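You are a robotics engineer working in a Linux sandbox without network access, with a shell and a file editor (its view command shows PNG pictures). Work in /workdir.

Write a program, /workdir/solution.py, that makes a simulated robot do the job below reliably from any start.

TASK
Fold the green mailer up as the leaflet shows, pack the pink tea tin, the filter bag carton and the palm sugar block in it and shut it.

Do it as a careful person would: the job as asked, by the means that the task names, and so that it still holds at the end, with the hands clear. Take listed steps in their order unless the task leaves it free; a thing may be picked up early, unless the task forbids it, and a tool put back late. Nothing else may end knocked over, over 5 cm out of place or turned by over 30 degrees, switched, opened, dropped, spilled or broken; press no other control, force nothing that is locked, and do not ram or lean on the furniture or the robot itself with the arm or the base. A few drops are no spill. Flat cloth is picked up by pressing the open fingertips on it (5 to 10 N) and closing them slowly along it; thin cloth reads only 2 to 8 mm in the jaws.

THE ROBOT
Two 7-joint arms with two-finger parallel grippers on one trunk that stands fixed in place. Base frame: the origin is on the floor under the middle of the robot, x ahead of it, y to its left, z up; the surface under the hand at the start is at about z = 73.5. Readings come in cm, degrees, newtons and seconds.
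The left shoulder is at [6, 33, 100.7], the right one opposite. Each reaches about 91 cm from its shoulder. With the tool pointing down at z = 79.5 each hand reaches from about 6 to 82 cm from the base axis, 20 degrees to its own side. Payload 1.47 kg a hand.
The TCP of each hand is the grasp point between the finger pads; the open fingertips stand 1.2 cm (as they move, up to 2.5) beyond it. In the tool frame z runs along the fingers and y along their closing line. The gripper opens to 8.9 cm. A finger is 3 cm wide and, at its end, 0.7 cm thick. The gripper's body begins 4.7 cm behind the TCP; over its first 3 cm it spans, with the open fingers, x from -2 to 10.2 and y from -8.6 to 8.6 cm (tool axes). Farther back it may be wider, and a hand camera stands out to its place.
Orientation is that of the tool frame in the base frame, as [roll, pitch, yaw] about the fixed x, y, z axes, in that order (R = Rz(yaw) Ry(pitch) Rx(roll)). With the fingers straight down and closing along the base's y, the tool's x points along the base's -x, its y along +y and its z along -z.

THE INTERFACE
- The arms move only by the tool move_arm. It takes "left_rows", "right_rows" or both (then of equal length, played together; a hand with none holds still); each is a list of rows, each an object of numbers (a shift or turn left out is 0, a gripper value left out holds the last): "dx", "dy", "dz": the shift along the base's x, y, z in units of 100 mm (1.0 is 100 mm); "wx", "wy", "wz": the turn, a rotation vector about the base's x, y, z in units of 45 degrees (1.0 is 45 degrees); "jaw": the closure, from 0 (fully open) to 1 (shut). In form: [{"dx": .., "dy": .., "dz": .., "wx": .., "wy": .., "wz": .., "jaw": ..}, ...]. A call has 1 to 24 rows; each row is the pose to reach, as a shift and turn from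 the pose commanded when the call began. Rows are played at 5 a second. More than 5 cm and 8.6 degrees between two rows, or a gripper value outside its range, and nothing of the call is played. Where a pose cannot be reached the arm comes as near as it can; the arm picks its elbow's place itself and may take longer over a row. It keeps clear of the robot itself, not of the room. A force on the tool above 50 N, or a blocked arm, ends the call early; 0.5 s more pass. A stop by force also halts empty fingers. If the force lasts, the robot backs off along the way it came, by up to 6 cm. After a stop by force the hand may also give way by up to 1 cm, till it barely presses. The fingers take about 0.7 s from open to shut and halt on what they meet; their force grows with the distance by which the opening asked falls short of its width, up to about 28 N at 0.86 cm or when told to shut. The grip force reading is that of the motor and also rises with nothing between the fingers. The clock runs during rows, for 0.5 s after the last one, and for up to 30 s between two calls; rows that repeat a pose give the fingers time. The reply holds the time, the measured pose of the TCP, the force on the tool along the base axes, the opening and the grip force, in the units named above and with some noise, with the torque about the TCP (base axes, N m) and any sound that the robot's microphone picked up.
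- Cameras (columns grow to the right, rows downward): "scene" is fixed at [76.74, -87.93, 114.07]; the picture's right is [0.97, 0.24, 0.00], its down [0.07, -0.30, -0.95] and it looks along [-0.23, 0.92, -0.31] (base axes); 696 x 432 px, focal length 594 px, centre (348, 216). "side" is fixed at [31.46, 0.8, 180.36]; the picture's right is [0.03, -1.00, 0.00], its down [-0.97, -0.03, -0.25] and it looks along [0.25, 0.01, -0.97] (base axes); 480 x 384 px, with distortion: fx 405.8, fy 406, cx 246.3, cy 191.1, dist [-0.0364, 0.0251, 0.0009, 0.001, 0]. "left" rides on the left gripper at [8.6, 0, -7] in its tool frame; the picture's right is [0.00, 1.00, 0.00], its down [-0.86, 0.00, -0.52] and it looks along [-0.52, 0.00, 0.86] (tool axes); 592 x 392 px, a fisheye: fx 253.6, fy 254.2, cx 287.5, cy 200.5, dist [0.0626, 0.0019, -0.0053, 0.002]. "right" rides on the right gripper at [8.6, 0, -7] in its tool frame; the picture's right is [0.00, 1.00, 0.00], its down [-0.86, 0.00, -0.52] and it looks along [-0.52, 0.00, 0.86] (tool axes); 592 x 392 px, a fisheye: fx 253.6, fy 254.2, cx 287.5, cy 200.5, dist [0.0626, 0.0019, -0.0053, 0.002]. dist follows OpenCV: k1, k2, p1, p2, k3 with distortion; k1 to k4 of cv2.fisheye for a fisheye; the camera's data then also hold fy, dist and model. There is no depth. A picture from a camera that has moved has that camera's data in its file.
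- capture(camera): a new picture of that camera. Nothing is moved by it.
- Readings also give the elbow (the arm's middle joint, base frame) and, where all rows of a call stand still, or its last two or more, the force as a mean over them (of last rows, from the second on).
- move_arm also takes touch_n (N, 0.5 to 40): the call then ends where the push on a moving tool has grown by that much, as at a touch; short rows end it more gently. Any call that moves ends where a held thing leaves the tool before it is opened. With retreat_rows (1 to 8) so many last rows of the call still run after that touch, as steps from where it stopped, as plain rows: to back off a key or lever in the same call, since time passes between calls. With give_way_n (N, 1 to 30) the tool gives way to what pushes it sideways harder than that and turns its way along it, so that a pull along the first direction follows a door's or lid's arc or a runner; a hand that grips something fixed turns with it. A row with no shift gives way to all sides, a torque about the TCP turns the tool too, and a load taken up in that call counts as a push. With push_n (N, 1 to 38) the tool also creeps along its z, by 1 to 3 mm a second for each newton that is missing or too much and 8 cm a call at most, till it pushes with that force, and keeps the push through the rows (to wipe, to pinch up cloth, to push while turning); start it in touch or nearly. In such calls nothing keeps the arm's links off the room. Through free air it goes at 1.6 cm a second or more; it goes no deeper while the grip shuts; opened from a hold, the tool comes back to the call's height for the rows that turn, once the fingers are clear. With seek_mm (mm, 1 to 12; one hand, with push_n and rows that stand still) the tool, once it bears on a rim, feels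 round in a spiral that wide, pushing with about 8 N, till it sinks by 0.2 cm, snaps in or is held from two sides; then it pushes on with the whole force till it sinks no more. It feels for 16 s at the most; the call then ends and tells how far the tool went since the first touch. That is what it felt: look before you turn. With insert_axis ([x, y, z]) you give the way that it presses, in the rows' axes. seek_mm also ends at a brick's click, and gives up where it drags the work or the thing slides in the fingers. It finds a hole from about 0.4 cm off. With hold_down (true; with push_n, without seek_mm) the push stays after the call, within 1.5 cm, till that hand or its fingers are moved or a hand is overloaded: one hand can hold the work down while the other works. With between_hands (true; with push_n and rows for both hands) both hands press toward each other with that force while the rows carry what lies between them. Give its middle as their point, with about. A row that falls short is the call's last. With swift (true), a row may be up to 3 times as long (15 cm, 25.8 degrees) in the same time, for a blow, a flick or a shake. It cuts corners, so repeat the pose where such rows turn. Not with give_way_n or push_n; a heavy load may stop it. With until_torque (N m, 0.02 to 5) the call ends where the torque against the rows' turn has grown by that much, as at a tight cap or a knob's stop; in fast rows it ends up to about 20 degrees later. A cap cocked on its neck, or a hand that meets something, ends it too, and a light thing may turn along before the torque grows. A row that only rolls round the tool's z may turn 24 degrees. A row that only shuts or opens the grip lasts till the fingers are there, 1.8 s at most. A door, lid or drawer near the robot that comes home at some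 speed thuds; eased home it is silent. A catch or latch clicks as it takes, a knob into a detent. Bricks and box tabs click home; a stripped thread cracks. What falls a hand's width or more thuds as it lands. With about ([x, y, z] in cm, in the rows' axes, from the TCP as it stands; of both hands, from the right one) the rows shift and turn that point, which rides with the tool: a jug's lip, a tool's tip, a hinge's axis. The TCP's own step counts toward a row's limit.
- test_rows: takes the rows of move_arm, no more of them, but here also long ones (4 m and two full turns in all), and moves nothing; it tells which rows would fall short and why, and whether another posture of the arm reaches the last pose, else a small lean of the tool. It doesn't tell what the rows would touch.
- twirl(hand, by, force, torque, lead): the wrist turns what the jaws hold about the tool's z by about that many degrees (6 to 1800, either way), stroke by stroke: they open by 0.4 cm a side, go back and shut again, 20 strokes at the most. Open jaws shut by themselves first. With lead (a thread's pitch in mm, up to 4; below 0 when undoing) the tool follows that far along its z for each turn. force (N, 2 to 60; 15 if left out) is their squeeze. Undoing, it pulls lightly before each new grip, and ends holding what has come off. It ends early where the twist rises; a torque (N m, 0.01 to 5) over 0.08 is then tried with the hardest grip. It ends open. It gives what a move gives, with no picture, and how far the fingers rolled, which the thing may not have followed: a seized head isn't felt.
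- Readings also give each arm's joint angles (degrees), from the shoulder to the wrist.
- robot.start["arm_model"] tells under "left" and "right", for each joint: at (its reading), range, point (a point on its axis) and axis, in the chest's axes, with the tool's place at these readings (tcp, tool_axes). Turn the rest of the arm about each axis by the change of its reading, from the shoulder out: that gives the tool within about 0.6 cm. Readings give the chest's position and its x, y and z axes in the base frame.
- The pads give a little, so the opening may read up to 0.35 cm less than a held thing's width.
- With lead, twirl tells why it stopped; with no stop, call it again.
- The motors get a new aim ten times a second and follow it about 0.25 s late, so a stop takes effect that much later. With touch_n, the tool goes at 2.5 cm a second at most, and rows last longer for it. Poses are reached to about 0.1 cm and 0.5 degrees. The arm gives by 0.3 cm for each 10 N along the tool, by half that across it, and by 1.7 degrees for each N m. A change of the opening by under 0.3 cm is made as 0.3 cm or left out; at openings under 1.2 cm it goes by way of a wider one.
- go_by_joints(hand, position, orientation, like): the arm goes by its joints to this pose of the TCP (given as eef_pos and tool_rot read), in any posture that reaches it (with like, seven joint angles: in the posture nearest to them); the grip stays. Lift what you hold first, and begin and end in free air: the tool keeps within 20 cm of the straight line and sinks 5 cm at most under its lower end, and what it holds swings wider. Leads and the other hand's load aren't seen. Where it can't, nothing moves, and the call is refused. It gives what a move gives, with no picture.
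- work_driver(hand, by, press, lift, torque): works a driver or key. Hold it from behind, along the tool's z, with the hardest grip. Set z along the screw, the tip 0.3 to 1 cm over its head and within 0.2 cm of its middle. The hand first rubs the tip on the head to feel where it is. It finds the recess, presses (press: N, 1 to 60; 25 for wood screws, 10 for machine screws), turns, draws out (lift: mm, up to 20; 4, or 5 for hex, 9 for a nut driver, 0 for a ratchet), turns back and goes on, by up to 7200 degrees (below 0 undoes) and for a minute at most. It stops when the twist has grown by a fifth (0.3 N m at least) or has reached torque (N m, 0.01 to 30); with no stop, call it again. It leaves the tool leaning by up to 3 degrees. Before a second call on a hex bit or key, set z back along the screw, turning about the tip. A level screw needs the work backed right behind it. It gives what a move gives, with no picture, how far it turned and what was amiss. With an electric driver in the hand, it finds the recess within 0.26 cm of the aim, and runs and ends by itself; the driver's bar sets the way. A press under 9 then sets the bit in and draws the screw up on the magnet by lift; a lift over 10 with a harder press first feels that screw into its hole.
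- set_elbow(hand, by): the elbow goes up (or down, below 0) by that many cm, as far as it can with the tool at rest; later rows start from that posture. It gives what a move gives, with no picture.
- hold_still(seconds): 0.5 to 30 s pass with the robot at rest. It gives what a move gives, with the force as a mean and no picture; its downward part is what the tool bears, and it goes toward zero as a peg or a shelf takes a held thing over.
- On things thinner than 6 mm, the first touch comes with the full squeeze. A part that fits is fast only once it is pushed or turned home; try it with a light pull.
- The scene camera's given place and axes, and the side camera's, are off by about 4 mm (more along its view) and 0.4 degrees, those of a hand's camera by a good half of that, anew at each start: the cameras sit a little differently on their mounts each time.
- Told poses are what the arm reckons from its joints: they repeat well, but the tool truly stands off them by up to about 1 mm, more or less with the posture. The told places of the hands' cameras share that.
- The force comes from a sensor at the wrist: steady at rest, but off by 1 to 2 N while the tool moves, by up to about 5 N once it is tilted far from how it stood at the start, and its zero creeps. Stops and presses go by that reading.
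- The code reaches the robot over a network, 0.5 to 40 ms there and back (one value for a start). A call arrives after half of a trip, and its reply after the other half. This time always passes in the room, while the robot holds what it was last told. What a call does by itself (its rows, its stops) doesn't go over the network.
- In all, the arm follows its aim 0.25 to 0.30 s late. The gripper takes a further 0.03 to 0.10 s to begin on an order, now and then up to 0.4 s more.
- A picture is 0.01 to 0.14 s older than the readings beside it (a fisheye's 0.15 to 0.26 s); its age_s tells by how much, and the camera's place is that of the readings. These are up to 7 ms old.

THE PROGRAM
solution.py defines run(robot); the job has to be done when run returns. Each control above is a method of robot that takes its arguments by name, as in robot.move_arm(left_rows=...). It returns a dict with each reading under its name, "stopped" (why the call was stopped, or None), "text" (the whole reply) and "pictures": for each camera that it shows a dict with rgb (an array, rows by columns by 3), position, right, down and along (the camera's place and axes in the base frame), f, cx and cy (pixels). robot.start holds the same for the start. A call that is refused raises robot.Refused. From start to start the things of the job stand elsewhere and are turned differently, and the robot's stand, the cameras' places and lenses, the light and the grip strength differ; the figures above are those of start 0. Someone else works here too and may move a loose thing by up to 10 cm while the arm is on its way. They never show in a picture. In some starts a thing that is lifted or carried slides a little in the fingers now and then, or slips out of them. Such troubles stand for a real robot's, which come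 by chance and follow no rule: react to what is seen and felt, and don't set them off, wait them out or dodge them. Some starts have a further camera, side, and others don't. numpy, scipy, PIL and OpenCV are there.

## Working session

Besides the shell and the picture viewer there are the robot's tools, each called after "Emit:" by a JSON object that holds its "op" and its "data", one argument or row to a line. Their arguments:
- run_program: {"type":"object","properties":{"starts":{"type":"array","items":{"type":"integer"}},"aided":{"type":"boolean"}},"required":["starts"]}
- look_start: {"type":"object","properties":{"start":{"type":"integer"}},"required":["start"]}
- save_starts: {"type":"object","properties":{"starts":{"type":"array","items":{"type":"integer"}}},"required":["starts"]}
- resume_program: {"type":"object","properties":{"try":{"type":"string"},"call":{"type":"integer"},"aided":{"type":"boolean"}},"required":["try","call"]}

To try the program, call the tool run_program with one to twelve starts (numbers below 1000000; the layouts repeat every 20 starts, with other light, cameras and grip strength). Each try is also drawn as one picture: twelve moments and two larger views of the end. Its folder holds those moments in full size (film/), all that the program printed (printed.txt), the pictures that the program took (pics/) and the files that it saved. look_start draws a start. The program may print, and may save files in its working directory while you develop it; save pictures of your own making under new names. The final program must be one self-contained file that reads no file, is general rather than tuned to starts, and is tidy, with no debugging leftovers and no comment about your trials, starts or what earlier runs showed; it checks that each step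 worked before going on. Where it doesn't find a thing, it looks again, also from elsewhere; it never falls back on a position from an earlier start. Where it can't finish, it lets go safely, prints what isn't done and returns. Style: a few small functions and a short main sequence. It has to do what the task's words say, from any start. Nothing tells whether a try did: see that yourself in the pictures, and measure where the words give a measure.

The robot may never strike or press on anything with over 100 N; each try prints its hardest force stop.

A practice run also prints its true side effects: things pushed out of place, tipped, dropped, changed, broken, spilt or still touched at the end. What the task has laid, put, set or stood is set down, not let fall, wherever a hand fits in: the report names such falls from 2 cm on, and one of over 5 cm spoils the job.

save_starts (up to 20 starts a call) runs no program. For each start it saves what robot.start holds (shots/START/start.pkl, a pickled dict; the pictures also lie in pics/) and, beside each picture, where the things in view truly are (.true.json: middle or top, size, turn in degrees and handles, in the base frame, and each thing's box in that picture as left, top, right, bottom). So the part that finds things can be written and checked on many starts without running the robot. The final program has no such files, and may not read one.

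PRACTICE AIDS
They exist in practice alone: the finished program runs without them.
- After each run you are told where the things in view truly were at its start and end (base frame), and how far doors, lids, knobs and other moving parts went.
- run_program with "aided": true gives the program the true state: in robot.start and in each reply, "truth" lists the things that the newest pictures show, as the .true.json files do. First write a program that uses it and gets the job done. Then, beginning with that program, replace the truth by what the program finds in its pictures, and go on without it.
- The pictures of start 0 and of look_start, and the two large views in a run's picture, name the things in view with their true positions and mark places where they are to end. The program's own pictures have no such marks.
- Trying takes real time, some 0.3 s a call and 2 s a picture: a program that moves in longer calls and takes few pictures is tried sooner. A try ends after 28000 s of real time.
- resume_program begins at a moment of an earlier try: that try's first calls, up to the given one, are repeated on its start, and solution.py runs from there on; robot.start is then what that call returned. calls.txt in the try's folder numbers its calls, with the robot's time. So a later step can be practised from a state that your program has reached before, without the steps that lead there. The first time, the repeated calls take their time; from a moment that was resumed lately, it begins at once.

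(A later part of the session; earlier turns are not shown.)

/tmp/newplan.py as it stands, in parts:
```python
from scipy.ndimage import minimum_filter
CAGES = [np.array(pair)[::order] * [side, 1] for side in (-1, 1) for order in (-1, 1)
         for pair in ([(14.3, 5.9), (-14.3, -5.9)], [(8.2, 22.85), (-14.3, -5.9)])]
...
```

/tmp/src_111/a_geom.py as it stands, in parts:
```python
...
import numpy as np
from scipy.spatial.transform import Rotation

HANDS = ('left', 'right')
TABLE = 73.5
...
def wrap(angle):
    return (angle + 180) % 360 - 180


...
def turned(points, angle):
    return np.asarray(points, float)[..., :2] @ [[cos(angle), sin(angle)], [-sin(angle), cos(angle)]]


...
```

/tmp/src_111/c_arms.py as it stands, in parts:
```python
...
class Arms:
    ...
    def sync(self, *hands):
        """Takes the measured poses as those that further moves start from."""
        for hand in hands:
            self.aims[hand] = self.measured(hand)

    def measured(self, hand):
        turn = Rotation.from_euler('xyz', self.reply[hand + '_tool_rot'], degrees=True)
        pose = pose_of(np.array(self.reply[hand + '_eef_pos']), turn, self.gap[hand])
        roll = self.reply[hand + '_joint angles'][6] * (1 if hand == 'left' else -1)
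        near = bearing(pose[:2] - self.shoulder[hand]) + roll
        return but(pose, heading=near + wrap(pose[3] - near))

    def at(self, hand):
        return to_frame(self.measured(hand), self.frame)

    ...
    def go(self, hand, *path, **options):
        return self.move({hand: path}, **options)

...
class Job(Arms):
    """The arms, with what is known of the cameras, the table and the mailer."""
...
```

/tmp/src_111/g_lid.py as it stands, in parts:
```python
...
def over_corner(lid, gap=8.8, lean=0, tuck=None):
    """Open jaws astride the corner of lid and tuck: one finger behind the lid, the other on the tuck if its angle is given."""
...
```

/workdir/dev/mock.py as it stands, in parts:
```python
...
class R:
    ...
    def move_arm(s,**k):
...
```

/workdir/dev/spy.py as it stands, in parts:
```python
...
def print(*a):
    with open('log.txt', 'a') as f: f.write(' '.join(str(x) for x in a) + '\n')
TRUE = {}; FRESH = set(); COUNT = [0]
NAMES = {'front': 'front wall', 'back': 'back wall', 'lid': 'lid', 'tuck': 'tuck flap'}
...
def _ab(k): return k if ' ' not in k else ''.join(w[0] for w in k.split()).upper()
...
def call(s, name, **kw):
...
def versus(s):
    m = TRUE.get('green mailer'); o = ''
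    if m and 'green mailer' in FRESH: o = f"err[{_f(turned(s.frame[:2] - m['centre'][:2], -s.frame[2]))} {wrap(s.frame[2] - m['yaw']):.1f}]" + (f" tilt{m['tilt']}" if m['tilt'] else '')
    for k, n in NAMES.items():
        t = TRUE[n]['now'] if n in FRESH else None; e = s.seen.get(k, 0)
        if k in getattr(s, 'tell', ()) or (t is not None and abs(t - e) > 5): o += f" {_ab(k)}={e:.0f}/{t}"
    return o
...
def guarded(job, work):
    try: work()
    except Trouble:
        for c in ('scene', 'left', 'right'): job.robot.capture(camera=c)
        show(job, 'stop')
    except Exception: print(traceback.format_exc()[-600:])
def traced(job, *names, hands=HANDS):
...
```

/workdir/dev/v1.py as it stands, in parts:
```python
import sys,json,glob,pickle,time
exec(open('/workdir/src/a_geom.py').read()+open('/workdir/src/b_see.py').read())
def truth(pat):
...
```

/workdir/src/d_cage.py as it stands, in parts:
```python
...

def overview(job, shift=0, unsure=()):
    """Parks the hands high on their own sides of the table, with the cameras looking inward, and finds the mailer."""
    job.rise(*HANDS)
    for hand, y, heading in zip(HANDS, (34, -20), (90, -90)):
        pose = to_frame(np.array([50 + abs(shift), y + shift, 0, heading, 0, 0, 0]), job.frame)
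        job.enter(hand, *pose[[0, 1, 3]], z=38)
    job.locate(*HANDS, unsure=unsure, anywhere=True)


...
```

```bash
cd /workdir; cat src/g_lid.py; cat src/h_main.py
```

```text
# ---------------------------------------------------------------- shutting

LID_CREASE, TUCK_CREASE, LID_LENGTH = np.array([6.0, 6.45]), np.array([6.0, 17.92]), 11.47


def tipped(pose, angle, about):
    """The pose swung forward about the line along u through the point (v, z)."""
    return swung(pose, [angle, 0, 0], np.r_[0, about])


def crease_tuck(job):
    """Grips the tuck flap and bends it forward, while the lid leans back to keep the hand upright."""
    take_sides(job, 'right', (14, 3, 0))
    shut_jaws, open_jaws = (np.array([3, 6.15, 20.1, 0, 35, 0, gap]) for gap in (0, 5))

    def bent(pose, lid, tuck):
        return tipped(tipped(pose, tuck, TUCK_CREASE), lid, LID_CREASE)
    job.go('right', but(open_jaws, du=8 * sin(35), dz=8 * cos(35)), open_jaws, shut_jaws, shut_jaws)
    job.go('right', *[bent(shut_jaws, *angles) for angles in np.linspace((0, 0), (-35, 110), 21)[1:]])
    job.wait(4)
    job.go('right', *[bent(shut_jaws, *angles) for angles in np.linspace((-35, 110), (-8, 66), 7)])
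    job.go('right', *[bent(pose, -8, 66) for pose in (open_jaws, open_jaws, but(open_jaws, du=9, dz=3))], [20, 3, 24, 10, 30, -10, 0])
    job.folds['lid'] = -7
    check_flap(job, 'tuck', 61)
    let_go(job, 'left')


def fold_wing(job, hand):
    """Sweeps a wing of the lid round, well past square."""
    take_sides(job, hand, (22, 8, 20))

    def at(angle, back=0):
        heading = np.interp(angle, [0, 70, 155], [18, -20, -62])
        pose = [*([8.2, 6] + turned([4, 0.95 + back], -angle)), 12.3, heading, *turned([55, 0], heading), 0]
        return tipped(pose, job.folds['lid'], LID_CREASE)
    job.work(hand, but(at(0, 2.5), du=5, dz=3), at(0, 2.5), *map(at, range(0, 151, 10)), at(156), at(161))
    job.wait(5)
    job.work(hand, *map(at, (140, 125, 110, 95, 80)), but(at(80), du=5, dz=2))
    job.work(hand, [22, -5, 26, 0, 0, 0, 0])
    check_flap(job, f'{hand} wing', 88)
    let_go(job, other(hand))


def over_corner(lid, gap=8.8, lean=0, tuck=None):
    """Open jaws astride the corner of lid and tuck: one finger behind the lid, the other on the tuck if its angle is given."""
    rear = LID_CREASE + turned([0.15, LID_LENGTH - 3], lid)
    if tuck:
        chord = rear - LID_CREASE - turned([0, LID_LENGTH], lid) - turned([0.15, 3], lid + tuck)
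        gap, lean = np.linalg.norm(chord), bearing(chord)
    tip = rear - turned([gap / 2, 0], lean)
    return tipped([4.5, tip[0], tip[1] + 1.55 * sin(15), 180, -15, 0, gap], lean, tip)


def shut(job):
    """Lowers the lid, curls the tuck in behind the front wall and presses the lid home."""
    stand_by(job, (-12, 2, 180), (16, -3, 0), unsure=['lid'])
    first = min(job.seen['lid'] - 10, 45)
    job.go('right', [13, -1, 13, 0, 25, 0, OPEN])
    job.confirm(*HANDS)
    job.hold('right', [10.35, 0, 6.2, 0, 25, 0, OPEN], 18)
    job.locate(*HANDS, held=True)
    arc = [over_corner(lid, lean=-10) for lid in np.linspace(first, 53, 14)]
    job.go('left', but(arc[0], z=25), *arc, over_corner(53, 6, -20))
    job.go('left', *[over_corner(53, tuck=tuck) for tuck in (65, 77, 89, 101, 112, 123, 123, 123)])
    if not job.go('left', *[over_corner(lid, tuck=123) for lid in (56, 59, 62, 65, 68)], touch_n=8):
        raise Trouble('the tuck does not go in')
    job.go('left', over_corner(68, 6, 15), over_corner(72, 7))
    job.go('left', *[over_corner(lid, 7) for lid in (75, 78, 81, 84, 86, 88, 90, 91, 92)])
    job.wait(5)
    job.go('left', but(job.aim('left'), dz=1), but(job.aim('left'), dz=8), step=1)
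    job.unhold('right')
    job.folds.update(lid=91, tuck=88)
    stand_by(job, (-14, -3, 180), (14, -3, 0), unsure=['lid'])
    job.go('left', *[[-15, -3, 16, 180, -40, 0, OPEN]] * 2)
    job.locate('left', unsure=['lid'], held=True)
    job.rise('left')
    if job.seen['lid'] < 87:
        raise Trouble('the lid is not shut')


# ---------------------------------------------------------------- the job

TRIES = 8


def back_off(job):
    """Sets a held good down and lifts the hands clear. The one that holds the mailer goes last."""
    job.sync(*HANDS)
    if holds_good(job):
        lay_aside(job)
    job.carried = 0
    for hand in (other(job.holder), job.holder):
        job.go(hand, *[but(job.at(hand), gap=min(job.reply[hand + '_opening'] + 3.5, OPEN))] * 2)
        try:
            job.rise(hand)
        except Trouble:
            job.enter(hand, *job.at(hand)[[0, 1, 3]])


def attempt(job, step, *details):
    """Does a step; after trouble it backs off, looks for the mailer anew and tries again."""
    for count in range(TRIES):
        try:
            if count:
                overview(job, (0, -8, 8)[(count - 1) % 3], job.unsure)
            step(job, *details)
            return True
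        except Trouble as trouble:
            print(f'{step.__name__}: {trouble}')
        with contextlib.suppress(Trouble):
            back_off(job)
    return False


def run(robot):
    job = Job(robot)
    steps = [('find the mailer', survey), ('line the blank up', calibrate), ('raise the front wall', raise_front), ('raise the back wall', raise_back),
             *[(f'close the {hand} side', close_side, hand) for hand in HANDS], *[(f'pack the {name}', pack, name) for name in GOODS],
             ('make room for the lid', make_room), ('crease the tuck', crease_tuck), *[(f'fold the {hand} wing', fold_wing, hand) for hand in HANDS[::-1]], ('shut the lid', shut)]
    for done, (_, *step) in enumerate(steps):
        if not attempt(job, *step):
            print('Not done:', ', '.join(step[0] for step in steps[done:]))
            return
    print('The mailer is folded, packed and shut.')
```

```bash
cd /workdir; ps aux | grep p3 | head; cat dev/p3.py; echo ---; cat dev/p4.py; echo ---; cat dev/spy.py; cat dev/mk2.sh
```

```text
agent    18175  0.0  0.0   4320  2620 ?        S    00:56   0:00 grep p3
import pickle,sys,time
exec(open('/workdir/dev/rooms.py').read().split("if __name__")[0])
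for f in sys.argv[2:]: exec(open(f).read())
rng=np.random.default_rng(0); res={}; t=time.time(); N=int(sys.argv[1]); worst=[]
for n in range(200,220):
    room,fr=pickle.load(open(f'/tmp/room_{n}.pkl','rb')); j=J(); j.room=room; ks=[]
    for i in range(N):
        while True:
            f=fr[0].copy()
            if i%3==1: f[:2]+=turned([rng.uniform(3,10),0],rng.uniform(0,360)); f[2]+=rng.uniform(-15,15)
            if i%3==2:
                mid=f[:2]+turned(MIDDLE,f[2])+rng.uniform(-4,4,2); f[2]=rng.uniform(-180,180); f[:2]=mid-turned(MIDDLE,f[2])
            p=placed(FLAT,f)
            if i%3==0 or (p[:,0].max()<room['far']+2 and (f[:2]+turned(MIDDLE,f[2]))[0]>room['near']+12 and p[:,1].min()>room['board']-6): break
        j.frame=f0=f; room['near']=room['near']+rng.choice([-.5,0,.5])*(i>0)*0
        for k in range(9):
            if is_at(j,wall_place(j)): break
            try: c,w=plan_stroke(j,room,wall_place(j))
            except Trouble: k=9; break
            j.frame=w[-1]+np.r_[rng.normal(0,.35,2),rng.normal(0,.8),0]
        ks.append(k)
        if k>=8: worst.append((n,i%3,f0[:3].round(),j.frame[:3].round()))
    print(n,''.join(map(str,ks)),end=' | ')
print('\nfail',len(worst),[sum(w[1]==m for w in worst) for m in range(3)],'of',20*N,round(time.time()-t),'s')
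for w in worst[:14]: print(*w)
---
import pickle,sys,time
exec(open('/workdir/dev/rooms.py').read().split("if __name__")[0])
for f in sys.argv[2:]: exec(open(f).read())
for n in eval(sys.argv[1]):
    room,fr=pickle.load(open(f'/tmp/room_{n}.pkl','rb')); j=J(); j.room=room; j.frame=fr[0]; o=f'{n} {fr[0][:3].round()}'
    for k in range(6):
        if is_at(j,wall_place(j)): break
        t=time.time()
        try: c,w=plan_stroke(j,room,wall_place(j))
        except Trouble: o+=' none'; break
        P=[placed(FLAT,f) for f in w[3:]] or [placed(FLAT,w[-1])]
        o+=f" | {c[0].round()} n{len(w)} {w[-1][:3].round()} b{min(p[:,1].min() for p in P)-room['board']:.1f} f{room['far']-max(p[:,0].max() for p in P):.1f} o{min((f[:2]+turned(c,f[2]))[:,0].min() for f in w)-room['near']:.0f}"
        j.frame=w[-1]
    print(o.replace('. ',' ').replace('.]',']').replace('  ',' '),f'{time.time()-t:.1f}s',flush=True)
---


# ---- development overlay
import builtins, traceback, pickle
def print(*a):
    with open('log.txt', 'a') as f: f.write(' '.join(str(x) for x in a) + '\n')
TRUE = {}; FRESH = set(); COUNT = [0]
NAMES = {'front': 'front wall', 'back': 'back wall', 'lid': 'lid', 'tuck': 'tuck flap'}
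for _h in HANDS:
    for _a, _b in (('front ear', 'front ear'), ('back ear', 'back ear'), ('wing', 'lid wing'), ('outer', 'outer wall'), ('top', 'wall top'), ('inner', 'inner wall')): NAMES[f'{_h} {_a}'] = f'{_h} {_b}'
def _ab(k): return k if ' ' not in k else ''.join(w[0] for w in k.split()).upper()
_vinit = View.__init__
def _vi(s, *a): _vinit(s, *a); s.args = a
View.__init__ = _vi
_call = Arms.call
def call(s, name, **kw):
    r = _call(s, name, **kw); COUNT[0] += 1
    for t in r.get('truth') or []:
        TRUE[t['name'].replace('green mailer ', '')] = t; FRESH.add(t['name'].replace('green mailer ', ''))
    for l in r['text'].split('\n'):
        if not l.startswith(('left_', 'right_', 'time', 'chest', 'taken', 'stops so far')) and 'joints allow' not in l and 'as much as was asked' not in l and 'touch' not in l and 'out of reach' not in l and 'passed its limit' not in l and ('left the tool' not in l or s.carried):
            print('   !', COUNT[0], name, l[:170])
    for h in HANDS:
        if np.linalg.norm(r[h + '_force']) > 38: print(f"   f {COUNT[0]} {h[0]} [{_f(s.at(h)[:3])}] F[{_f(s.force(h), 0)}] M[{_f(r[h + '_moment'], 1)}] o{r[h + '_opening']}")
    return r
Arms.call = call
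def _f(v, n=2): return ','.join(f'{x:.{n}f}' for x in v)
def versus(s):
    m = TRUE.get('green mailer'); o = ''
    if m and 'green mailer' in FRESH: o = f"err[{_f(turned(s.frame[:2] - m['centre'][:2], -s.frame[2]))} {wrap(s.frame[2] - m['yaw']):.1f}]" + (f" tilt{m['tilt']}" if m['tilt'] else '')
    for k, n in NAMES.items():
        t = TRUE[n]['now'] if n in FRESH else None; e = s.seen.get(k, 0)
        if k in getattr(s, 'tell', ()) or (t is not None and abs(t - e) > 5): o += f" {_ab(k)}={e:.0f}/{t}"
    return o
_locate = Job.locate
def locate(s, *hands, **kw):
    FRESH.clear(); s.tell = kw.get('unsure', ()); who = traceback.extract_stack()[-2].name
    try: return _locate(s, *hands, **kw)
    finally:
        print(f"#{COUNT[0]} {s.reply['time']:.0f}s {who} [{_f(s.frame[:3], 1)}] q{s.share:.2f} {versus(s)}")
        save(s)
def save(s):
    pickle.dump({**{k: v for k, v in s.__dict__.items() if k not in ('robot', 'views') and not callable(v)}, 'shots': [v.args for v in s.views], 'reply': {k: v for k, v in s.reply.items() if k != 'pictures'}, 'truth': TRUE}, open(f'st_{COUNT[0]:03d}.pkl', 'wb'))
Job.locate = locate
def show(s, tag, hands=HANDS):
    print(f"#{COUNT[0]} {s.reply['time']:.0f}s {tag}", *[f"{h[0].upper()}[{_f(s.at(h)[:3])}] F[{_f(s.force(h), 1)}]" for h in hands])
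_init = Trouble.__init__
def _tinit(s, *a):
    _init(s, *a); print('   TROUBLE', COUNT[0], a[0].replace('a move fell short: ', '').replace('approached as far as the arm can', '')[:95], '<', *[f'{f.name}:{f.lineno}' for f in traceback.extract_stack()[-5:-1][::-1] if f.name not in ('move', 'go', 'work', 'locate', 'attempt', 'run')])
Trouble.__init__ = _tinit
_find_good, _match_good, SCORES = find_good, match_good, []
def match_good(*a):
    r = _match_good(*a); SCORES.append(r[0]); return r
def find_good(view, state, good, around, reach, **kw):
    SCORES.clear(); f = _find_good(view, state, good, around, reach, **kw); k = len(kw.get('heights', (0, 0, 0))); q = _f([max(SCORES[i:i + k]) for i in range(0, len(SCORES), k)]); n = [k for k in GOODS if sorted(GOODS[k]['size']) == sorted(good['size'])][0]; t = TRUE.get(n)
    print(f'#{COUNT[0]} good', n[:6], q, 'none' if f is None else _f(np.r_[f[:2] - t['centre'][:2], wrap(2 * (f[2] - t['yaw'])) / 2, f[3] - t['foot_top_z'][0]], 1) if t else 'seen', t and (t['centre'], t['tilt']))
    return f
def resumed(robot, run, call, count=None):
    import glob
    S = pickle.load(open(glob.glob(f'/workdir/runs/{run}/st_{call:03d}.pkl')[0], 'rb')); TRUE.update(S.pop('truth')); S.pop('shots', 0); COUNT[0] = count or call
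    robot.start = {**S.get('reply', {}), 'chest position': [0, 0, 100.7], **robot.start}
    job = Job(robot); job.__dict__.update(S); job.share = 0
    if count:
        job.reply = robot.start; job.gap = {h: job.reply[h + '_opening'] for h in HANDS}; job.sync(*HANDS)
    return job
def folds(job, tag, *names):
    FRESH.clear()
    for c in ('scene', 'left'): job.call('capture', camera=c)
    print('  ', tag, *[f"{_ab(k)}={TRUE[NAMES[k]]['now']}" for k in names if NAMES[k] in FRESH])
def guarded(job, work):
    try: work()
    except Trouble:
        for c in ('scene', 'left', 'right'): job.robot.capture(camera=c)
        show(job, 'stop')
    except Exception: print(traceback.format_exc()[-600:])
def traced(job, *names, hands=HANDS):
    _move = Arms.move
    def move(s, *a, **k):
        r = _move(s, *a, **k)
        keep = s.reply['text']; FRESH.clear()
        for c in ('scene', 'left', 'right'): s.call('capture', camera=c)
        s.reply['text'] = keep
        print(f"#{COUNT[0]} {s.reply['time']:.0f}s L{traceback.extract_stack()[-3].lineno}", *[f"{h[0].upper()}[{_f(s.at(h)[:3])}] F[{_f(s.force(h), 0)}] o{s.reply[h + '_opening']:.1f}" for h in hands], *[f"{_ab(k)}={TRUE[NAMES[k]]['now']}" for k in names if NAMES[k] in FRESH])
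        return r
    Arms.move = move
def goods_line(stale=False):
    m = TRUE['green mailer']
    return ' '.join(f"{n[:2]}[{_f(turned(np.subtract(TRUE[n]['centre'][:2], m['centre'][:2]), -m['yaw']), 1)} {wrap(2 * (TRUE[n]['yaw'] - m['yaw'] - 90 * GOODS[n]['across'])) / 2:.0f} z{TRUE[n]['foot_top_z'][0] - 73.5:.1f}-{TRUE[n]['foot_top_z'][1] - 73.5:.1f}]" for n in GOODS if (n in FRESH or stale and n in TRUE) and abs(TRUE[n]['centre'][1] - m['centre'][1]) < 20) + f" box{m['centre'][:2]},{m['yaw']}"
def traced_goods(job):
    _move = Arms.move
    def move(s, *a, **k):
        r = _move(s, *a, **k)
        keep = s.reply['text']; FRESH.clear()
        for c in ('left', 'right'): s.call('capture', camera=c)
        s.reply['text'] = keep
        print(f"#{COUNT[0]} {s.reply['time']:.0f}s {traceback.extract_stack()[-3].name}", f"R[{_f(s.at('right')[:3])}] F[{_f(s.force('right'), 0)}] o{s.reply['right_opening']:.1f}", goods_line())
        return r
    Arms.move = move
#!/bin/bash
cd /workdir; cat src/[a-z]_*.py "$@" > solution.py; python3 -m py_compile solution.py; date +%T
```

```bash
cd /workdir; cat src/e_walls.py
```

```text
# ---------------------------------------------------------------- front and back wall

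def stand_by(job, left, right, unsure=()):
    """Raises both hands, brings them over the given places (u, v, heading) and looks at the mailer."""
    places, job.unsure = dict(zip(HANDS, (left, right))), unsure
    job.rise(*HANDS)
    for hand in sorted(HANDS, key=lambda hand: np.linalg.norm(job.at(hand)[:2] - places[other(hand)][:2])):
        job.enter(hand, *places[hand])
    job.locate(*HANDS, unsure=unsure)


def presser(u, v, heading):
    """Open fingers on flat card, leaning away so that the other hand has room."""
    return np.r_[u, v, CARD + 1.55 * sin(25), heading, turned([25, 0], heading), OPEN]


def under(crease, heading, angle, radius, lean):
    """The closed fingers bearing from outside on a wall that stands at an angle."""
    out = turned([1, 0], heading)
    return np.r_[crease + out * (radius * cos(angle) + 0.15 * sin(angle) + 1.55 * cos(lean)),
                 0.15 + radius * sin(angle) - 0.15 * cos(angle) - 1.55 * sin(lean), heading, out * lean, 0]


def lean_on_edge(job, hand, point, heading, force, gap=0):
    """Feels the table beside an edge of the flat card, then presses the fingers' side against the edge."""
    out = turned([1, 0], heading)
    pose = np.r_[point + out * 2.5, 4, heading, 0, 0, gap]
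    job.go(hand, pose, but(pose, z=0.6))
    job.go(hand, but(pose, z=-0.6), step=0.2, touch_n=2)
    floor = job.at(hand)[2]
    job.go(hand, *[but(pose, z=floor + 0.12)] * 2)
    if job.go(hand, np.r_[point + out * 0.5, floor + 0.12, pose[3:]], step=0.15, touch_n=2):
        raise Trouble('the edge of the card is not felt')
    pose = np.r_[job.at(hand)[:2] + out * 0.1, floor - 0.03, pose[3:]]
    job.go(hand, pose)
    missing = force
    for _ in range(5):
        pose[:2] -= out * missing / 13
        job.go(hand, pose, pose, pose, step=0.4)
        missing = force - job.force(hand)[:2] @ out
        if missing < 0.07 * force:
            break
    return pose


def check_fold(job, name, least, held=False):
    """Makes sure that a panel is seen folded by at least that angle."""
    job.locate(*HANDS, unsure=[name], held=held)
    if job.seen[name] < least:
        raise Trouble(f'the {name} panel is not folded')


def check_flap(job, name, angle):
    """Makes sure that a flap of the lid no longer sticks out. Its exact angle does not show against the green behind it."""
    check_fold(job, name, 10, held=True)
    job.folds[name] = angle


def raise_front(job):
    """Lifts the front wall's edge by friction, gets under it and bends it well past upright, as it springs back."""
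    if job.folds.get('front', 0) < 20:
        line_up(job)
    stand_by(job, (-2.5, 14, 90), (-2.5, -16, -90), unsure=['front'])
    job.move({'left': [[-2.5, 6, 12, 90, 0, 25, OPEN]], 'right': [[-2.5, -17, 14, -90, 0, 0, 0]]})
    job.hold('left', presser(-2.5, 2.7, 90), 25)
    job.confirm('right')
    if job.seen['front'] < 20:
        pose, angles = lean_on_edge(job, 'right', np.array([-2.5, -12.2]), -90, 15.5), np.arange(4, 69, 4)
        ease = np.interp(angles, [20, 45, 70], [0, 0.2, 0.5])
        job.go('right', *[but(pose, dv=6.3 * (1 - cos(a)) - e, dz=6.3 * sin(a) + 0.05 - 0.7 * e) for a, e in zip(angles, ease)])
        job.go('right', but(job.aim('right'), dv=-1.2, dz=0.7), but(job.aim('right'), dv=-6), step=1)
        job.folds['front'] = 33
        check_fold(job, 'front', 18, held=True)
    arc = [under(np.array([-2.5, -5.9]), -90, a, np.interp(a, [90, 130], [4.3, 5.2]), 25)
           for a in (*np.linspace(25, 140, 11), 146, 152, 157, 135, 120, 105, 97, 90, 83, 70)]
    job.go('right', but(arc[0], dv=-3.5), *arc[:10])
    job.go('right', *arc[10:14], step=0.2)
    job.wait(5)
    job.go('right', *arc[14:], but(arc[-1], dv=-3, dz=6))
    job.unhold('left')
    job.folds.update({'front': 90, 'left front ear': -20, 'right front ear': -20})
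    job.rise(*HANDS)
    check_fold(job, 'front', 80)


def pry_lid(job):
    """Lifts the tuck's edge a little by friction with one finger, then slips the other finger under it as a ramp."""
    pose = but(lean_on_edge(job, 'left', np.array([-3.2, 29.5]), 96, 5, gap=3), dv=-0.3, dz=3.7)
    job.go('left', pose, step=0.6)
    corner = pose[:3] + [*turned([-1.55, 2.1], 96), 0]
    dipped = swung(pose, [0, 20, 0], corner)
    ramp = swung(dipped, [-30, 0, 0], corner)
    job.go('left', dipped, ramp, swung(ramp, -10 * np.array([0, sin(30), cos(30)]), corner), turn=5)


def raise_back(job):
    """Does the same with the back wall, which is lifted by way of the lid."""
    slide(job, wall_place(job))
    stand_by(job, (-5, 28, 96), (-18, -2, 180), unsure=['back'])
    job.move({'left': [[-3.5, 34, 14, 96, 0, 0, 3]], 'right': [but(presser(-17.5, 0, 180), dz=9)]})
    job.confirm(*HANDS)
    job.hold('right', presser(-17.5, 0, 180), 22)
    job.confirm('left')
    job.folds.setdefault('lid', 0)
    crease = np.array([-3, 5.9])
    arc = [under(crease, 90, a, np.interp(a, [10, 50, 90, 105, 118, 130], [22.4, 21, 21, 15, 9, 5.2]), np.interp(a, [60, 100], [35, 25]))
           for a in (5.5, *range(10, 91, 10), 97, 105, 112, 118, 124, 130, 138, 144, 150, 155, 160)]
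    if job.seen['back'] + 0.7 * job.seen.get('lid', 0) < 8:
        pry_lid(job)
    else:
        job.go('left', but(arc[0], dv=4, dz=5), but(arc[0], dv=3.5), arc[0])
    job.go('left', *arc[1:3])
    job.folds.update(back=12, lid=10)
    check_fold(job, 'back', 6, held=True)
    job.go('left', *arc[3:])
    job.wait(13)
    arc = [under(crease, 90, a, 5.2, 30) for a in (140, 128, 116, 108, 101, 95, 90, 85, 80)]
    job.go('left', *arc, but(arc[-1], dv=6, dz=6))
    job.unhold('right')
    job.folds.update({'back': 89, 'lid': 0, 'left back ear': -20, 'right back ear': -20})
    job.rise(*HANDS)
    check_fold(job, 'back', 80)


# ---------------------------------------------------------------- side walls

BACK_EAR = [(19, 2, 10, 40, 0), (18, 11, 5, 40, 7), (13.6, 11, 1.7, 40, 7), (13.6, 6.9, 1.7, 40, 7), (13.5, 5, 1.7, 39, 0),
            (12.9, 3.4, 1.8, 37, -8), (10.8, 2.3, 2.3, 36, -17), (8, 2.8, 2.8, 26, -18), (6.4, 3.8, 3, 20, -20), (6.1, 4.3, 3, 18, -22)]
BACK_EAR_OUT = [(6.6, 3.5, 3, 20, -20), (8, 2.6, 3, 22, -18), (9.8, 2.2, 3, 22, -18), (11.5, 2, 3, 22, -16), (12.5, 0, 8, 20, -8)]
FRONT_EAR = [(13.6, -10.8, 8, 8, 0)] + [(u, v, 2.3, 8, 0) for u, v in (
    (13.6, -10.8), (14, -6.5), (13.6, -4), (12.2, -2.4), (9.6, -1.9), (7.8, -2.2), (6.8, -2.9))]
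FRONT_EAR_OUT = [(7.8, -2.2, 2.3, 8, 0), (9.6, -1.9, 2.3, 8, 0), (11.5, -1.9, 2.3, 8, 0), (13, -2, 8, 8, 0)]
ROLL_OVER = [(19.9, 4.8, 25, -15), (18.2, 7, 20, -20), (15.2, 9, 12, -25), (12, 10, 5), (9.8, 9.9, 3), (7.7, 9.6), (6, 8.9), (4.9, 8.3)]
ROLL_ASTRIDE = [(5.5, 8.2, 2.2), (6.5, 8.2, 4.4), (7.4, 8.2, 6.2), (8.05, 8.1, 7.2), (8.05, 7, 7.2)]
ROLL_AGAIN = [(19, 10, 35, 6), (19, 6.6, 35, 6), (7.1, 6.6, 35, 6), (6.9, 5.8, 0, 5.3), (7.1, 4.6, 0, 5)]
ROLL_DOWN = [(8, 6.2, 6.8), (7.45, 5.8, 5.2), (7.5, 4.6, 4.9), (7.5, 3.2, 4.8), (7.5, 1.8, 4.7)]


def grip_front(job, hand, pose):
    """Takes the upright front wall between the jaws."""
    job.holder, pose = hand, but(pose, gap=4)
    job.go(hand, but(pose, z=12, dv=-1), but(pose, z=9, dv=-1))
    job.confirm(*HANDS)
    job.go(hand, but(pose, z=7.5, dv=-1), but(pose, dv=-0.6), but(pose, gap=0), but(pose, gap=0))
    job.sync(hand)


def let_go(job, hand):
    job.sync(hand)
    pose = but(job.at(hand), gap=3.5)
    job.go(hand, pose, pose, but(pose, z=10))


def steady(job, hand):
    """Holds the mailer by its front wall, leaning out of the other hand's way."""
    grip_front(job, hand, sided(hand, [4, -6, 3.2, 0, 25, 0, 0]))
    job.locate(*HANDS, held=True)


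def slide(job, goal):
    """Slides the mailer by its front wall: away from the board first, then round, then home."""
    if is_at(job, goal):
        return
    overview(job)
    job.enter('left', -3, -8, 0)
    grip_front(job, 'left', [-3, -6, 3.2, 0, 0, 0, 0])
    held, start = but(job.at('left'), dz=0.1), job.frame
    aside = np.r_[start[0], max(start[1], goal[1]), goal[2] + wrap(start[2] - goal[2]), start[3]]
    frames = [*np.linspace(aside, np.r_[min(start[0], goal[0]), aside[1], goal[2:]], 12), goal]
    job.go('left', *[job.within(frame, held) for frame in frames], step=2.5)
    job.frame = goal
    let_go(job, 'left')


def side_place(job):
    """Where the sides are rolled: lid away from the robot, the right flap clear of the board."""
    room = job.room
    return np.array([max(min(48, room['far'] - 18), room['near'] + 8), max(room['board'] + 28, 15), -90, job.frame[3]])


def fold_ear(job, hand, way_in, seconds, way_out):
    """Sweeps an ear round, well past square, with the closed fingers low, where the wall behind it does not give."""
    way_in, way_out = ([[u, v, z, 0, *lean, 0] for u, v, z, *lean in way] for way in (way_in, way_out))
    job.work(hand, *way_in[:3])
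    job.work(hand, *way_in[3:], step=2.5)
    job.wait(seconds)
    job.work(hand, *way_out, step=2)


def right_back_wall(job, hand):
    """Pushes the back wall upright again, from behind the wing, so that its ear lies low enough for the roll."""
    arc = [[12, 5.9 + 14 * cos(a) + 1.7 / sin(a), 14 * sin(a), 90, 45, 0, 0] for a in (62, 70, 78, 84, 89, 93, 93, 91, 88, 85, 81, 77)]
    job.work(hand, [19, 0, 12, 90, 45, 0, 0], but(arc[0], du=7), *arc, but(arc[-1], du=7), [21, 0, 12, 45, 30, 0, 0])


def on_side(u, z, lean_u=0, lean_v=-28, gap=0):
    """A pose at the middle of the right side wall, with the jaws across it and the wrist leaning away from the lid."""
    return np.array([u, 0, z, 90, lean_u, lean_v, gap])


def fold_inner(job, hand, path):
    if not job.work(hand, *[on_side(u, z, gap=gap) for u, z, gap in path], step=0.7, touch_n=25):
        raise Trouble('the inner wall does not go down')


def roll_side(job, hand):
    """Gets under the side flap while the other hand tips the box, and rolls it over the ears."""
    side, held = 1 if hand == 'right' else -1, job.aim(other(hand))
    u, z = turned([held[0] + 9.3 * side, held[2]], 7.5 * side)
    over, beside, below, lifting = (sided(hand, on_side(*point, 30, -10)) for point in ((25.5, 7), (25, 1.3), (21.7, 1.4), (21.1, 2.6)))
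    job.move({hand: [over, beside], other(hand): [held, but(held, u=u - 9.3 * side, z=z, dlean_u=-7.5 * side)]})
    job.go(hand, below, step=1.5)
    job.move({hand: [lifting], other(hand): [held]}, turn=3)
    job.work(hand, *[on_side(*point) for point in ROLL_OVER], step=1.5)
    job.work(hand, *[on_side(u, z, gap=gap) for u, z, gap in ROLL_ASTRIDE], step=0.6)
    fold_inner(job, hand, ROLL_DOWN)


def gather_side(job, hand):
    """Scoops a side that has sprung half open back between the jaws."""
    path = [on_side(u, z, lean, gap=gap) for u, z, lean, gap in ROLL_AGAIN]
    job.work(hand, path[0])
    job.work(hand, *path[1:], step=0.8, turn=4)
    fold_inner(job, hand, ROLL_DOWN[-2:])


def latch_side(job, hand):
    """Pinches the rolled wall so that its tabs find their slots, then draws and presses it down until they click home."""
    job.heard, free = '', on_side(8.97, 1.8, gap=3)
    job.work(hand, *[on_side(min(9.575 - gap / 2, 9), 2, gap=gap) for gap in (4, 3.4, 2.8, 2.3, 1.8, 1.3, 0)], step=0.06)
    job.work(hand, on_side(9, 0.5), on_side(9, 0.5), step=0.1, touch_n=24)
    job.work(hand, free, free, but(free, v=-1, z=9.5), on_side(8.8, 9), on_side(8.8, 7.7))
    job.work(hand, on_side(8.8, 6.1), on_side(8.8, 6.1), step=0.2, touch_n=26)
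    job.work(hand, but(on_side(9, 10), v=-3))
    if 'click' not in job.heard:
        raise Trouble(f'the tabs of the {hand} wall did not click home')
    job.latched.update(dict.fromkeys(['front', 'back', *(f'{hand} {name}' for name in ('front ear', 'back ear', 'outer', 'top', 'inner'))], 90))


def take_sides(job, hand, place):
    """Brings the working hand over a place on its own side, and has the other one hold the front wall."""
    places = {hand: place, other(hand): (8, -7, 0)}
    stand_by(job, *[sided(h, [*places[h][:2], 0, places[h][2], 0, 0, 0])[[0, 1, 3]] for h in HANDS])
    steady(job, other(hand))


def close_side(job, hand):
    """Folds a side's ears in, rolls the side over them and latches it."""
    if f'{hand} outer' in job.latched:
        return
    slide(job, side_place(job))
    take_sides(job, hand, (18, -4, 0))
    flat = job.folds.get(f'{hand} outer', 0) < 25
    if flat:
        fold_ear(job, hand, BACK_EAR, 4, BACK_EAR_OUT)
        fold_ear(job, hand, FRONT_EAR, 8, FRONT_EAR_OUT)
        job.folds.update({f'{hand} front ear': 88, f'{hand} back ear': 88})
    if not job.latched:
        right_back_wall(job, hand)
    job.locate(*HANDS, held=True)
    job.unsure = [f'{hand} outer']
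    (roll_side if flat else gather_side)(job, hand)
    latch_side(job, hand)
    let_go(job, other(hand))
```

```bash
cd /workdir; cp -r src /tmp/src_pre_plan; python3 - <<'E'
import re
new=open('/tmp/newplan.py').read().replace("from scipy.ndimage import minimum_filter\n","")
s=open('src/d_cage.py').read()
a=s.index("CAGES = ["); b=s.index("def overview(")
s=s[:a]+new.rstrip()+"\n\n\n"+s[b:]
open('src/d_cage.py','w').write(s)
g=open('src/a_geom.py').read()
g=g.replace("from scipy.spatial.transform import Rotation","from scipy.ndimage import minimum_filter\nfrom scipy.spatial.transform import Rotation")
open('src/a_geom.py','w').write(g)
E
grep -n "clear_spot\|can_cage" src/*; sleep 420; cat /tmp/p3.txt
```

```text
(no output)
```

```bash
cd /workdir; cat src/f_pack.py
```

```text
# ---------------------------------------------------------------- packing

OVER_WALL = 11.5


def in_mailer(job, found):
    """A good's place and yaw in the mailer's frame."""
    return np.r_[turned(found[:2] - job.frame[:2], -job.frame[2]), found[2] - job.frame[2]]


def is_inside(job, found):
    return (np.abs(in_mailer(job, found)[:2]) < [8.5, 5.8]).all()


def look_in_box(job, good):
    """The place of a good within the walls and how far it is askew, looked for from several places; or None."""
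    for u, z in ((2, CARD), (-3, CARD), (2, CARD + 2), (7, CARD)):
        job.rise('right')
        job.enter('right', u, 4, -90, z=27)
        job.locate(*HANDS)
        found = find_good(job.views[1], job.mounts, good, job.frame, 7, heights=(z,))
        if found is not None and is_inside(job, found):
            place = in_mailer(job, found)
            return place[:2], wrap(2 * (place[2] - 90 * good['across'])) / 2


def look_down(job, spot):
    """A view from straight over a spot of the table."""
    job.rise('right')
    job.enter('right', *to_frame(np.r_[spot[0], spot[1] + 8, 0, -90, 0, 0, 0], job.frame)[[0, 1, 3]])
    return job.view('right')


def seek(job, good):
    """The frame of a good outside the mailer, as seen from over the board or the rest of the table; or None."""
    board, box = job.room['middle'], job.frame[:2]
    for spot in (board, job.room['spare'], (board + box) / 2, board + [12, -8], box - [10, 10]):
        found = find_good(look_down(job, spot - [0, 5]), job.mounts, good, spot, 24)
        if found is not None and not is_inside(job, found):
            return found


def lay_flat(job, good):
    """Looks between the mailer and the board for a good that has landed on an edge, and tips it over."""
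    (long, wide, thick), colour = good['size'], list(good['looks'])[-1]
    spots = np.linspace(job.frame[:2] - [0, 14], job.room['middle'] - [0, 8], 5)
    stand_ready(job, aside=12)
    for spot in spots:
        view = look_down(job, spot)
        for size in ((long, thick, wide), (wide, thick, long)):
            found = find_good(view, job.mounts, dict(size=size, looks={colour: size}), spot, 12, heights=(0, BOARD), least=1.2)
            if found is not None:
                frame = grasp_frame(job, found, 1)
                side = np.sign(turned(job.room['spare'] - frame[:2], -frame[2])[0])
                start, end = (job.within(frame, np.array([side * u, 0, size[2] - 1, -90, 0, 0, 0])) for u in (-3.5, 1.5))
                job.enter('right', *start[[0, 1, 3]], z=22)
                job.go('right', but(start, dz=3))
                if job.go('right', start, step=0.5, touch_n=4):
                    job.go('right', end, but(end, dz=3), step=0.5)
                return


def grasp_frame(job, found, across):
    """The good's frame with u along the jaws, the way round that suits the wrist and keeps the camera off the lid."""
    def cost(frame):
        camera = to_frame(to_base(np.array([0, -10, 0, 0, 0, 0, 0]), frame), job.frame)
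        roll = wrap(frame[2] - 90 - bearing(frame[:2] - job.shoulder['right']))
        return 500 * (abs(roll) > 150) + 300 * (np.linalg.norm(camera[:2] - [12, 6]) < 9) - roll
    return min((np.r_[found[:2], found[2] + 90 * across + turn, found[3]] for turn in (0, 180)), key=cost)


def pick(job, name, found, across):
    """Grips a good by its ends (0) or sides (1) and lifts it a little.

    Returns the grip as a pose in the good's frame, or None if there is no room for the fingers.
    """
    good, frame = GOODS[name], grasp_frame(job, found, across)
    width = good['size'][across]
    grip = np.array([0, 0, 0.7, -90, 0, 0, min(width + 2.6, OPEN)])
    job.rise('right')
    job.enter('right', *job.within(frame, but(grip, v=5))[[0, 1, 3]], z=22)
    for pose in (but(grip, v=5, z=13), but(grip, v=0.5, z=5)):
        job.go('right', *[job.reachable('right', job.within(frame, pose))] * 2)
        found = find_good(job.view('right'), job.mounts, good, frame, 4, least=1.1)
        if found is not None:
            frame = np.r_[found[:2], frame[2] + wrap(2 * (found[2] + 90 * across - frame[2])) / 2, found[3]]
        elif pose[2] > 10:
            raise Trouble(f'the {name} has been moved')
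    job.go('right', job.within(frame, but(grip, z=3)))
    if not job.go('right', job.within(frame, grip), step=1, touch_n=6):
        job.go('right', but(job.aim('right'), dz=0.6))
    if to_frame(job.aims['right'], frame)[2] > 1.7:
        return None
    if abs(job.grip('right') - width) > 0.5:
        raise Trouble(f'the {name} is not gripped well')
    job.carried, grip = job.gap['right'], to_frame(job.aims['right'], frame)
    job.go('right', but(job.aim('right'), dz=1), but(job.aim('right'), z=6), step=2)
    return grip


def holds_good(job):
    return 0 < job.carried < job.reply['right_opening'] + 0.6


def lower(job, pose):
    """Lowers the held good by touch, pressing it level at the end; returns how far above the pose it came to rest."""
    if job.go('right', but(pose, dz=3.4), step=0.5, touch_n=6):
        job.go('right', but(pose, dz=-1.2), step=0.2, touch_n=10)
    return job.at('right')[2] - pose[2]


def release(job):
    job.carried, free = 0, but(job.at('right'), dz=0.1, dgap=0.8)
    job.go('right', free, free, but(free, dz=5))


def lay_aside(job):
    """Sets the held good down on the free spot of the table."""
    spot, here = job.room['spare'], job.aim('right')
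    pose = to_frame(np.r_[spot, TABLE + 0.3, bearing(spot - job.shoulder['right']) - 90, 0, 0, here[6]], job.frame)
    way_out = [but(here, z=OVER_WALL), but(here, z=OVER_WALL, u=22)] if here[0] < 18 else [but(here, z=6)]
    job.go('right', *way_out, but(pose, z=6), step=3)
    lower(job, pose)
    release(job)


def put(job, name, grip):
    """Carries the good over the side wall and sets it down in its place."""
    good = GOODS[name]
    down = but(grip, du=good['slot'][0], dv=good['slot'][1], dz=CARD)
    for path in ([but(job.aim('right'), u=28, v=-3), but(down, u=28, v=-3, z=6), but(down, u=20, v=-3, z=OVER_WALL)],
                 [but(down, v=-1, z=OVER_WALL), but(down, z=8)]):
        job.go('right', *path, step=3)
        job.confirm(*HANDS)
        if not holds_good(job):
            raise Trouble(f'the {name} has slipped from the fingers')
    job.go('right', but(down, z=6.5), step=1)
    if lower(job, down) > 3.3:
        raise Trouble(f'something is in the way of the {name}')
    release(job)


def push(job, good, place, goal):
    """Pushes a good in the mailer to the left with the closed fingers; returns whether there was room for them beside it."""
    start, end = (np.array([u + good['size'][good['across']] / 2 + 0.95, np.clip(place[1], -3.3, 0.5), 1.45, -90, 0, 0, 0]) for u in (place[0] + 1, goal[0]))
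    job.go('right', job.reachable('right', but(start, z=24)), but(start, z=5))
    free = job.go('right', start, step=0.5, touch_n=4)
    if free:
        job.go('right', end, end, but(end, du=0.3, z=2.3), step=0.5)
    job.go('right', but(job.aim('right'), z=9))
    return free


def drag(job, good, place, goal, turn):
    """Presses on top of a good in the mailer and slides it from its place toward a goal, as far as the hand has room."""
    low, high, turn = np.array([-5, -3.3]), np.array([5, 0.5]), np.clip(turn, -40, 40)
    offset = np.clip(0, low - np.minimum(place, goal), high - np.maximum(place, goal))
    first = np.clip(place + offset, low, high)
    last = np.clip(goal + turned(first - place, turn), low, high)
    start = np.r_[first, CARD + good['size'][2], -90 - turn / 2, -1.6 * min(first[0], last[0], 0), 0, 0]
    job.go('right', job.reachable('right', but(start, z=24)), but(start, z=6))
    job.go('right', but(start, dz=-0.6), step=0.3, touch_n=4)
    start = job.aim('right')
    end = but(start, u=last[0], v=last[1], dheading=turn)
    job.go('right', start, start, end, end, step=0.3, turn=3, push_n=6)
    job.go('right', but(job.aim('right'), dz=1), but(job.aim('right'), z=9), step=2)


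def settle(job, good, low, high):
    """Slides a good until it lies square, with its middle between two points; returns whether it is seen in the mailer."""
    for _ in range(4):
        seen = look_in_box(job, good)
        if seen is None:
            return False
        (place, skew), goal = seen, np.clip(seen[0], low, high)
        if np.abs(goal - place).max() + abs(skew) / 20 < 0.4:
            break
        if not (goal[0] + 1.2 < place[0] < 0 and push(job, good, place, goal)):
            drag(job, good, place, goal, -skew)
    return True


def stand_ready(job, aside=0):
    """Slides the mailer to where the right hand reaches into it, or aside of that, and has the left camera watch it."""
    place = side_place(job)
    slide(job, np.r_[place[0], min(place[1], max(65 - place[0], job.room['board'] + 12)) + aside, place[2:]])
    stand_by(job, (-18, -2, 180), (2, 4, -90))
    job.go('left', [-17, -2, 24, 180, -20, 0, OPEN])


def fetch(job, name, found):
    """Picks a good up for packing. One that lies too close to the mailer or to another good is only moved to a free spot."""
    across, close = GOODS[name]['across'], np.linalg.norm(found[:2] - job.frame[:2]) < 20
    if close:
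        stand_ready(job, aside=12)
    grip = pick(job, name, found, across)
    if grip is not None and not close:
        return grip
    if grip is not None or pick(job, name, found, 1 - across) is not None:
        lay_aside(job)
    raise Trouble(f'the {name} lay too close to something')


def pack(job, name):
    """Packs a good, unless it has already fallen into the mailer, and slides it out of the next one's way."""
    good = GOODS[name]
    stand_ready(job)
    found = seek(job, good)
    if found is not None:
        put(job, name, fetch(job, name, found))
    if not settle(job, good, *good['home']):
        lay_flat(job, good)
        raise Trouble(f'the {name} is not seen in the mailer')


def make_room(job):
    """Slides the goods clear of where the lid's wings and tuck come down."""
    stand_ready(job)
    for good in GOODS.values():
        half = np.roll(good['size'][:2], good['across']) / 2
        settle(job, good, [-7.2, -4.7] + half, [7.2, 5.9] - half)
```

```bash
cd /workdir; cat /tmp/p3.txt; ps aux | grep "p3.py" | head -2; ls runs | tail -15; sed -n 388,408p runs/112_start216/calls.txt | cut -c1-200; cat dev/t_r129.py; cat dev/f2.py dev/f3.py
```

```text
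agent    18249  0.0  0.0   4148  2564 ?        R    01:04   0:00 grep p3.py
111_start208
111_start209
112_start210
112_start211
112_start212
112_start213
112_start214
112_start215
112_start216
112_start217
112_start218
112_start219
113_start212
114_start211
114_start212
388 688.9 s capture
389 689.0 s capture
390 691.7 s move_arm
391 693.5 s move_arm
392 695.0 s go_by_joints
393 697.0 s go_by_joints
394 697.1 s capture
395 697.1 s capture
396 699.8 s move_arm
397 699.8 s capture
398 699.9 s capture
399 701.7 s move_arm
400 702.9 s move_arm
401 702.9 s capture
402 703.0 s capture
403 708.4 s move_arm
404 710.8 s move_arm
405 712.4 s move_arm
406 714.4 s move_arm
407 717.7 s move_arm
408 718.7 s move_arm
def run(robot):
    job = resumed(robot, '106_start129', 643)
    traced(job, 'lid', 'tuck', 'left wing', 'right wing')
    def work():
        first = min(-4 - 10, 45)
        arc = [over_corner(lid, lean=-10) for lid in np.linspace(first, 53, 14)]
        job.go('left', but(arc[0], z=25), *arc)
        job.go('left', over_corner(53, 6, -20))
        job.go('left', *[over_corner(53, tuck=tuck) for tuck in (65, 77, 89, 101, 112, 123, 123, 123)])
        for lid in (56, 62, 68):
            job.go('left', over_corner(lid, tuck=123), touch_n=8)
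        job.go('left', over_corner(68, 6, 15), over_corner(72, 7))
        for lid in (78, 84, 88, 92):
            job.go('left', over_corner(lid, 7))
    guarded(job, work)
_attempt = attempt
def attempt(job, step, *d):
    job.share = getattr(job, 'share', 0)
    try: r = _attempt(job, step, *d)
    except Exception: print('CRASH', traceback.format_exc()[-900:]); return False
    if step is survey: print('room', {k: np.round(v, 1).tolist() for k, v in job.room.items()})
    if step is calibrate: print('cal', round(job.share, 2), versus(job))
    if step is fold_wing and d[0] == 'left': folds(job, 'wings', 'tuck', 'lid', 'left wing', 'right wing')
    if step in (pack, make_room) and r: print('  goods', goods_line(True))
    if step is shut or not r: folds(job, 'END', *NAMES)
    job.views = job.views if COUNT[0] else []
    save(job); print(f"step {step.__name__} {' '.join(d)} {r} #{COUNT[0]}")
    return r
_back_off = back_off
def back_off(job):
    for c in ('scene', 'left', 'right'): job.call('capture', camera=c)
    show(job, 'stop'); _back_off(job)
_drag, _push = drag, push
def drag(job, good, place, goal, turn):
    print('   drag', _f(place, 1), '>', _f(goal, 1), round(turn), '|', goods_line(True)); _drag(job, good, place, goal, turn)
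def push(job, good, place, goal):
    print('   push', _f(place, 1), '>', _f(goal, 1), '|', goods_line(True)); return _push(job, good, place, goal)
_fit = fit
LASTSHARE = [0]
def fit(views, colour, *a, **k):
    r = _fit(views, colour, *a, **k)
    if colour == 'card': LASTSHARE[0] = r[1]
    return r
Job.share = property(lambda s: LASTSHARE[0], lambda s, v: None)
```

```bash
cd /workdir; cat > dev/t_r216.py <<'E'
def run(robot):
    robot.start = {'chest position': [0, 0, 100.7], **robot.start}
    r = robot.move_arm(left_rows=[{'dx': 0}])
    robot.start = {**robot.start, **r}
    job = Job(robot); job.gap['left'] = 6; job.sync(*HANDS)
    base, pose = job.measured('left'), over_corner(53, 6, -20)
    yaw = wrap(base[3] - pose[3]); job.frame = np.r_[base[:2] - turned(pose[:2], yaw), yaw, TABLE]
    for c in ('scene', 'left', 'right'): job.call('capture', camera=c)
    print(job.frame, versus(job), job.at('left') - pose)
    print(*[f"{_ab(k)}={TRUE[NAMES[k]]['now']}" for k in NAMES if NAMES[k] in FRESH])
    traced(job, 'lid', 'tuck', 'back', 'left wing', 'right wing')
    def work():
        for tuck in (65, 77, 89, 101, 112, 123):
            job.go('left', over_corner(53, tuck=tuck))
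        for lid in (56, 59, 62, 65, 68):
            job.go('left', over_corner(lid, tuck=123), touch_n=8)
    guarded(job, work)
E
dev/mk2.sh dev/spy.py dev/f2.py dev/f3.py dev/t_r216.py; sed -n 396,404p runs/112_start218/calls.txt
```

```text
01:04:22
396 676.9 s capture
397 678.7 s move_arm
398 679.9 s move_arm
399 679.9 s capture
400 680.0 s capture
401 685.3 s move_arm
402 687.3 s move_arm
403 688.4 s move_arm
404 690.1 s move_arm
```

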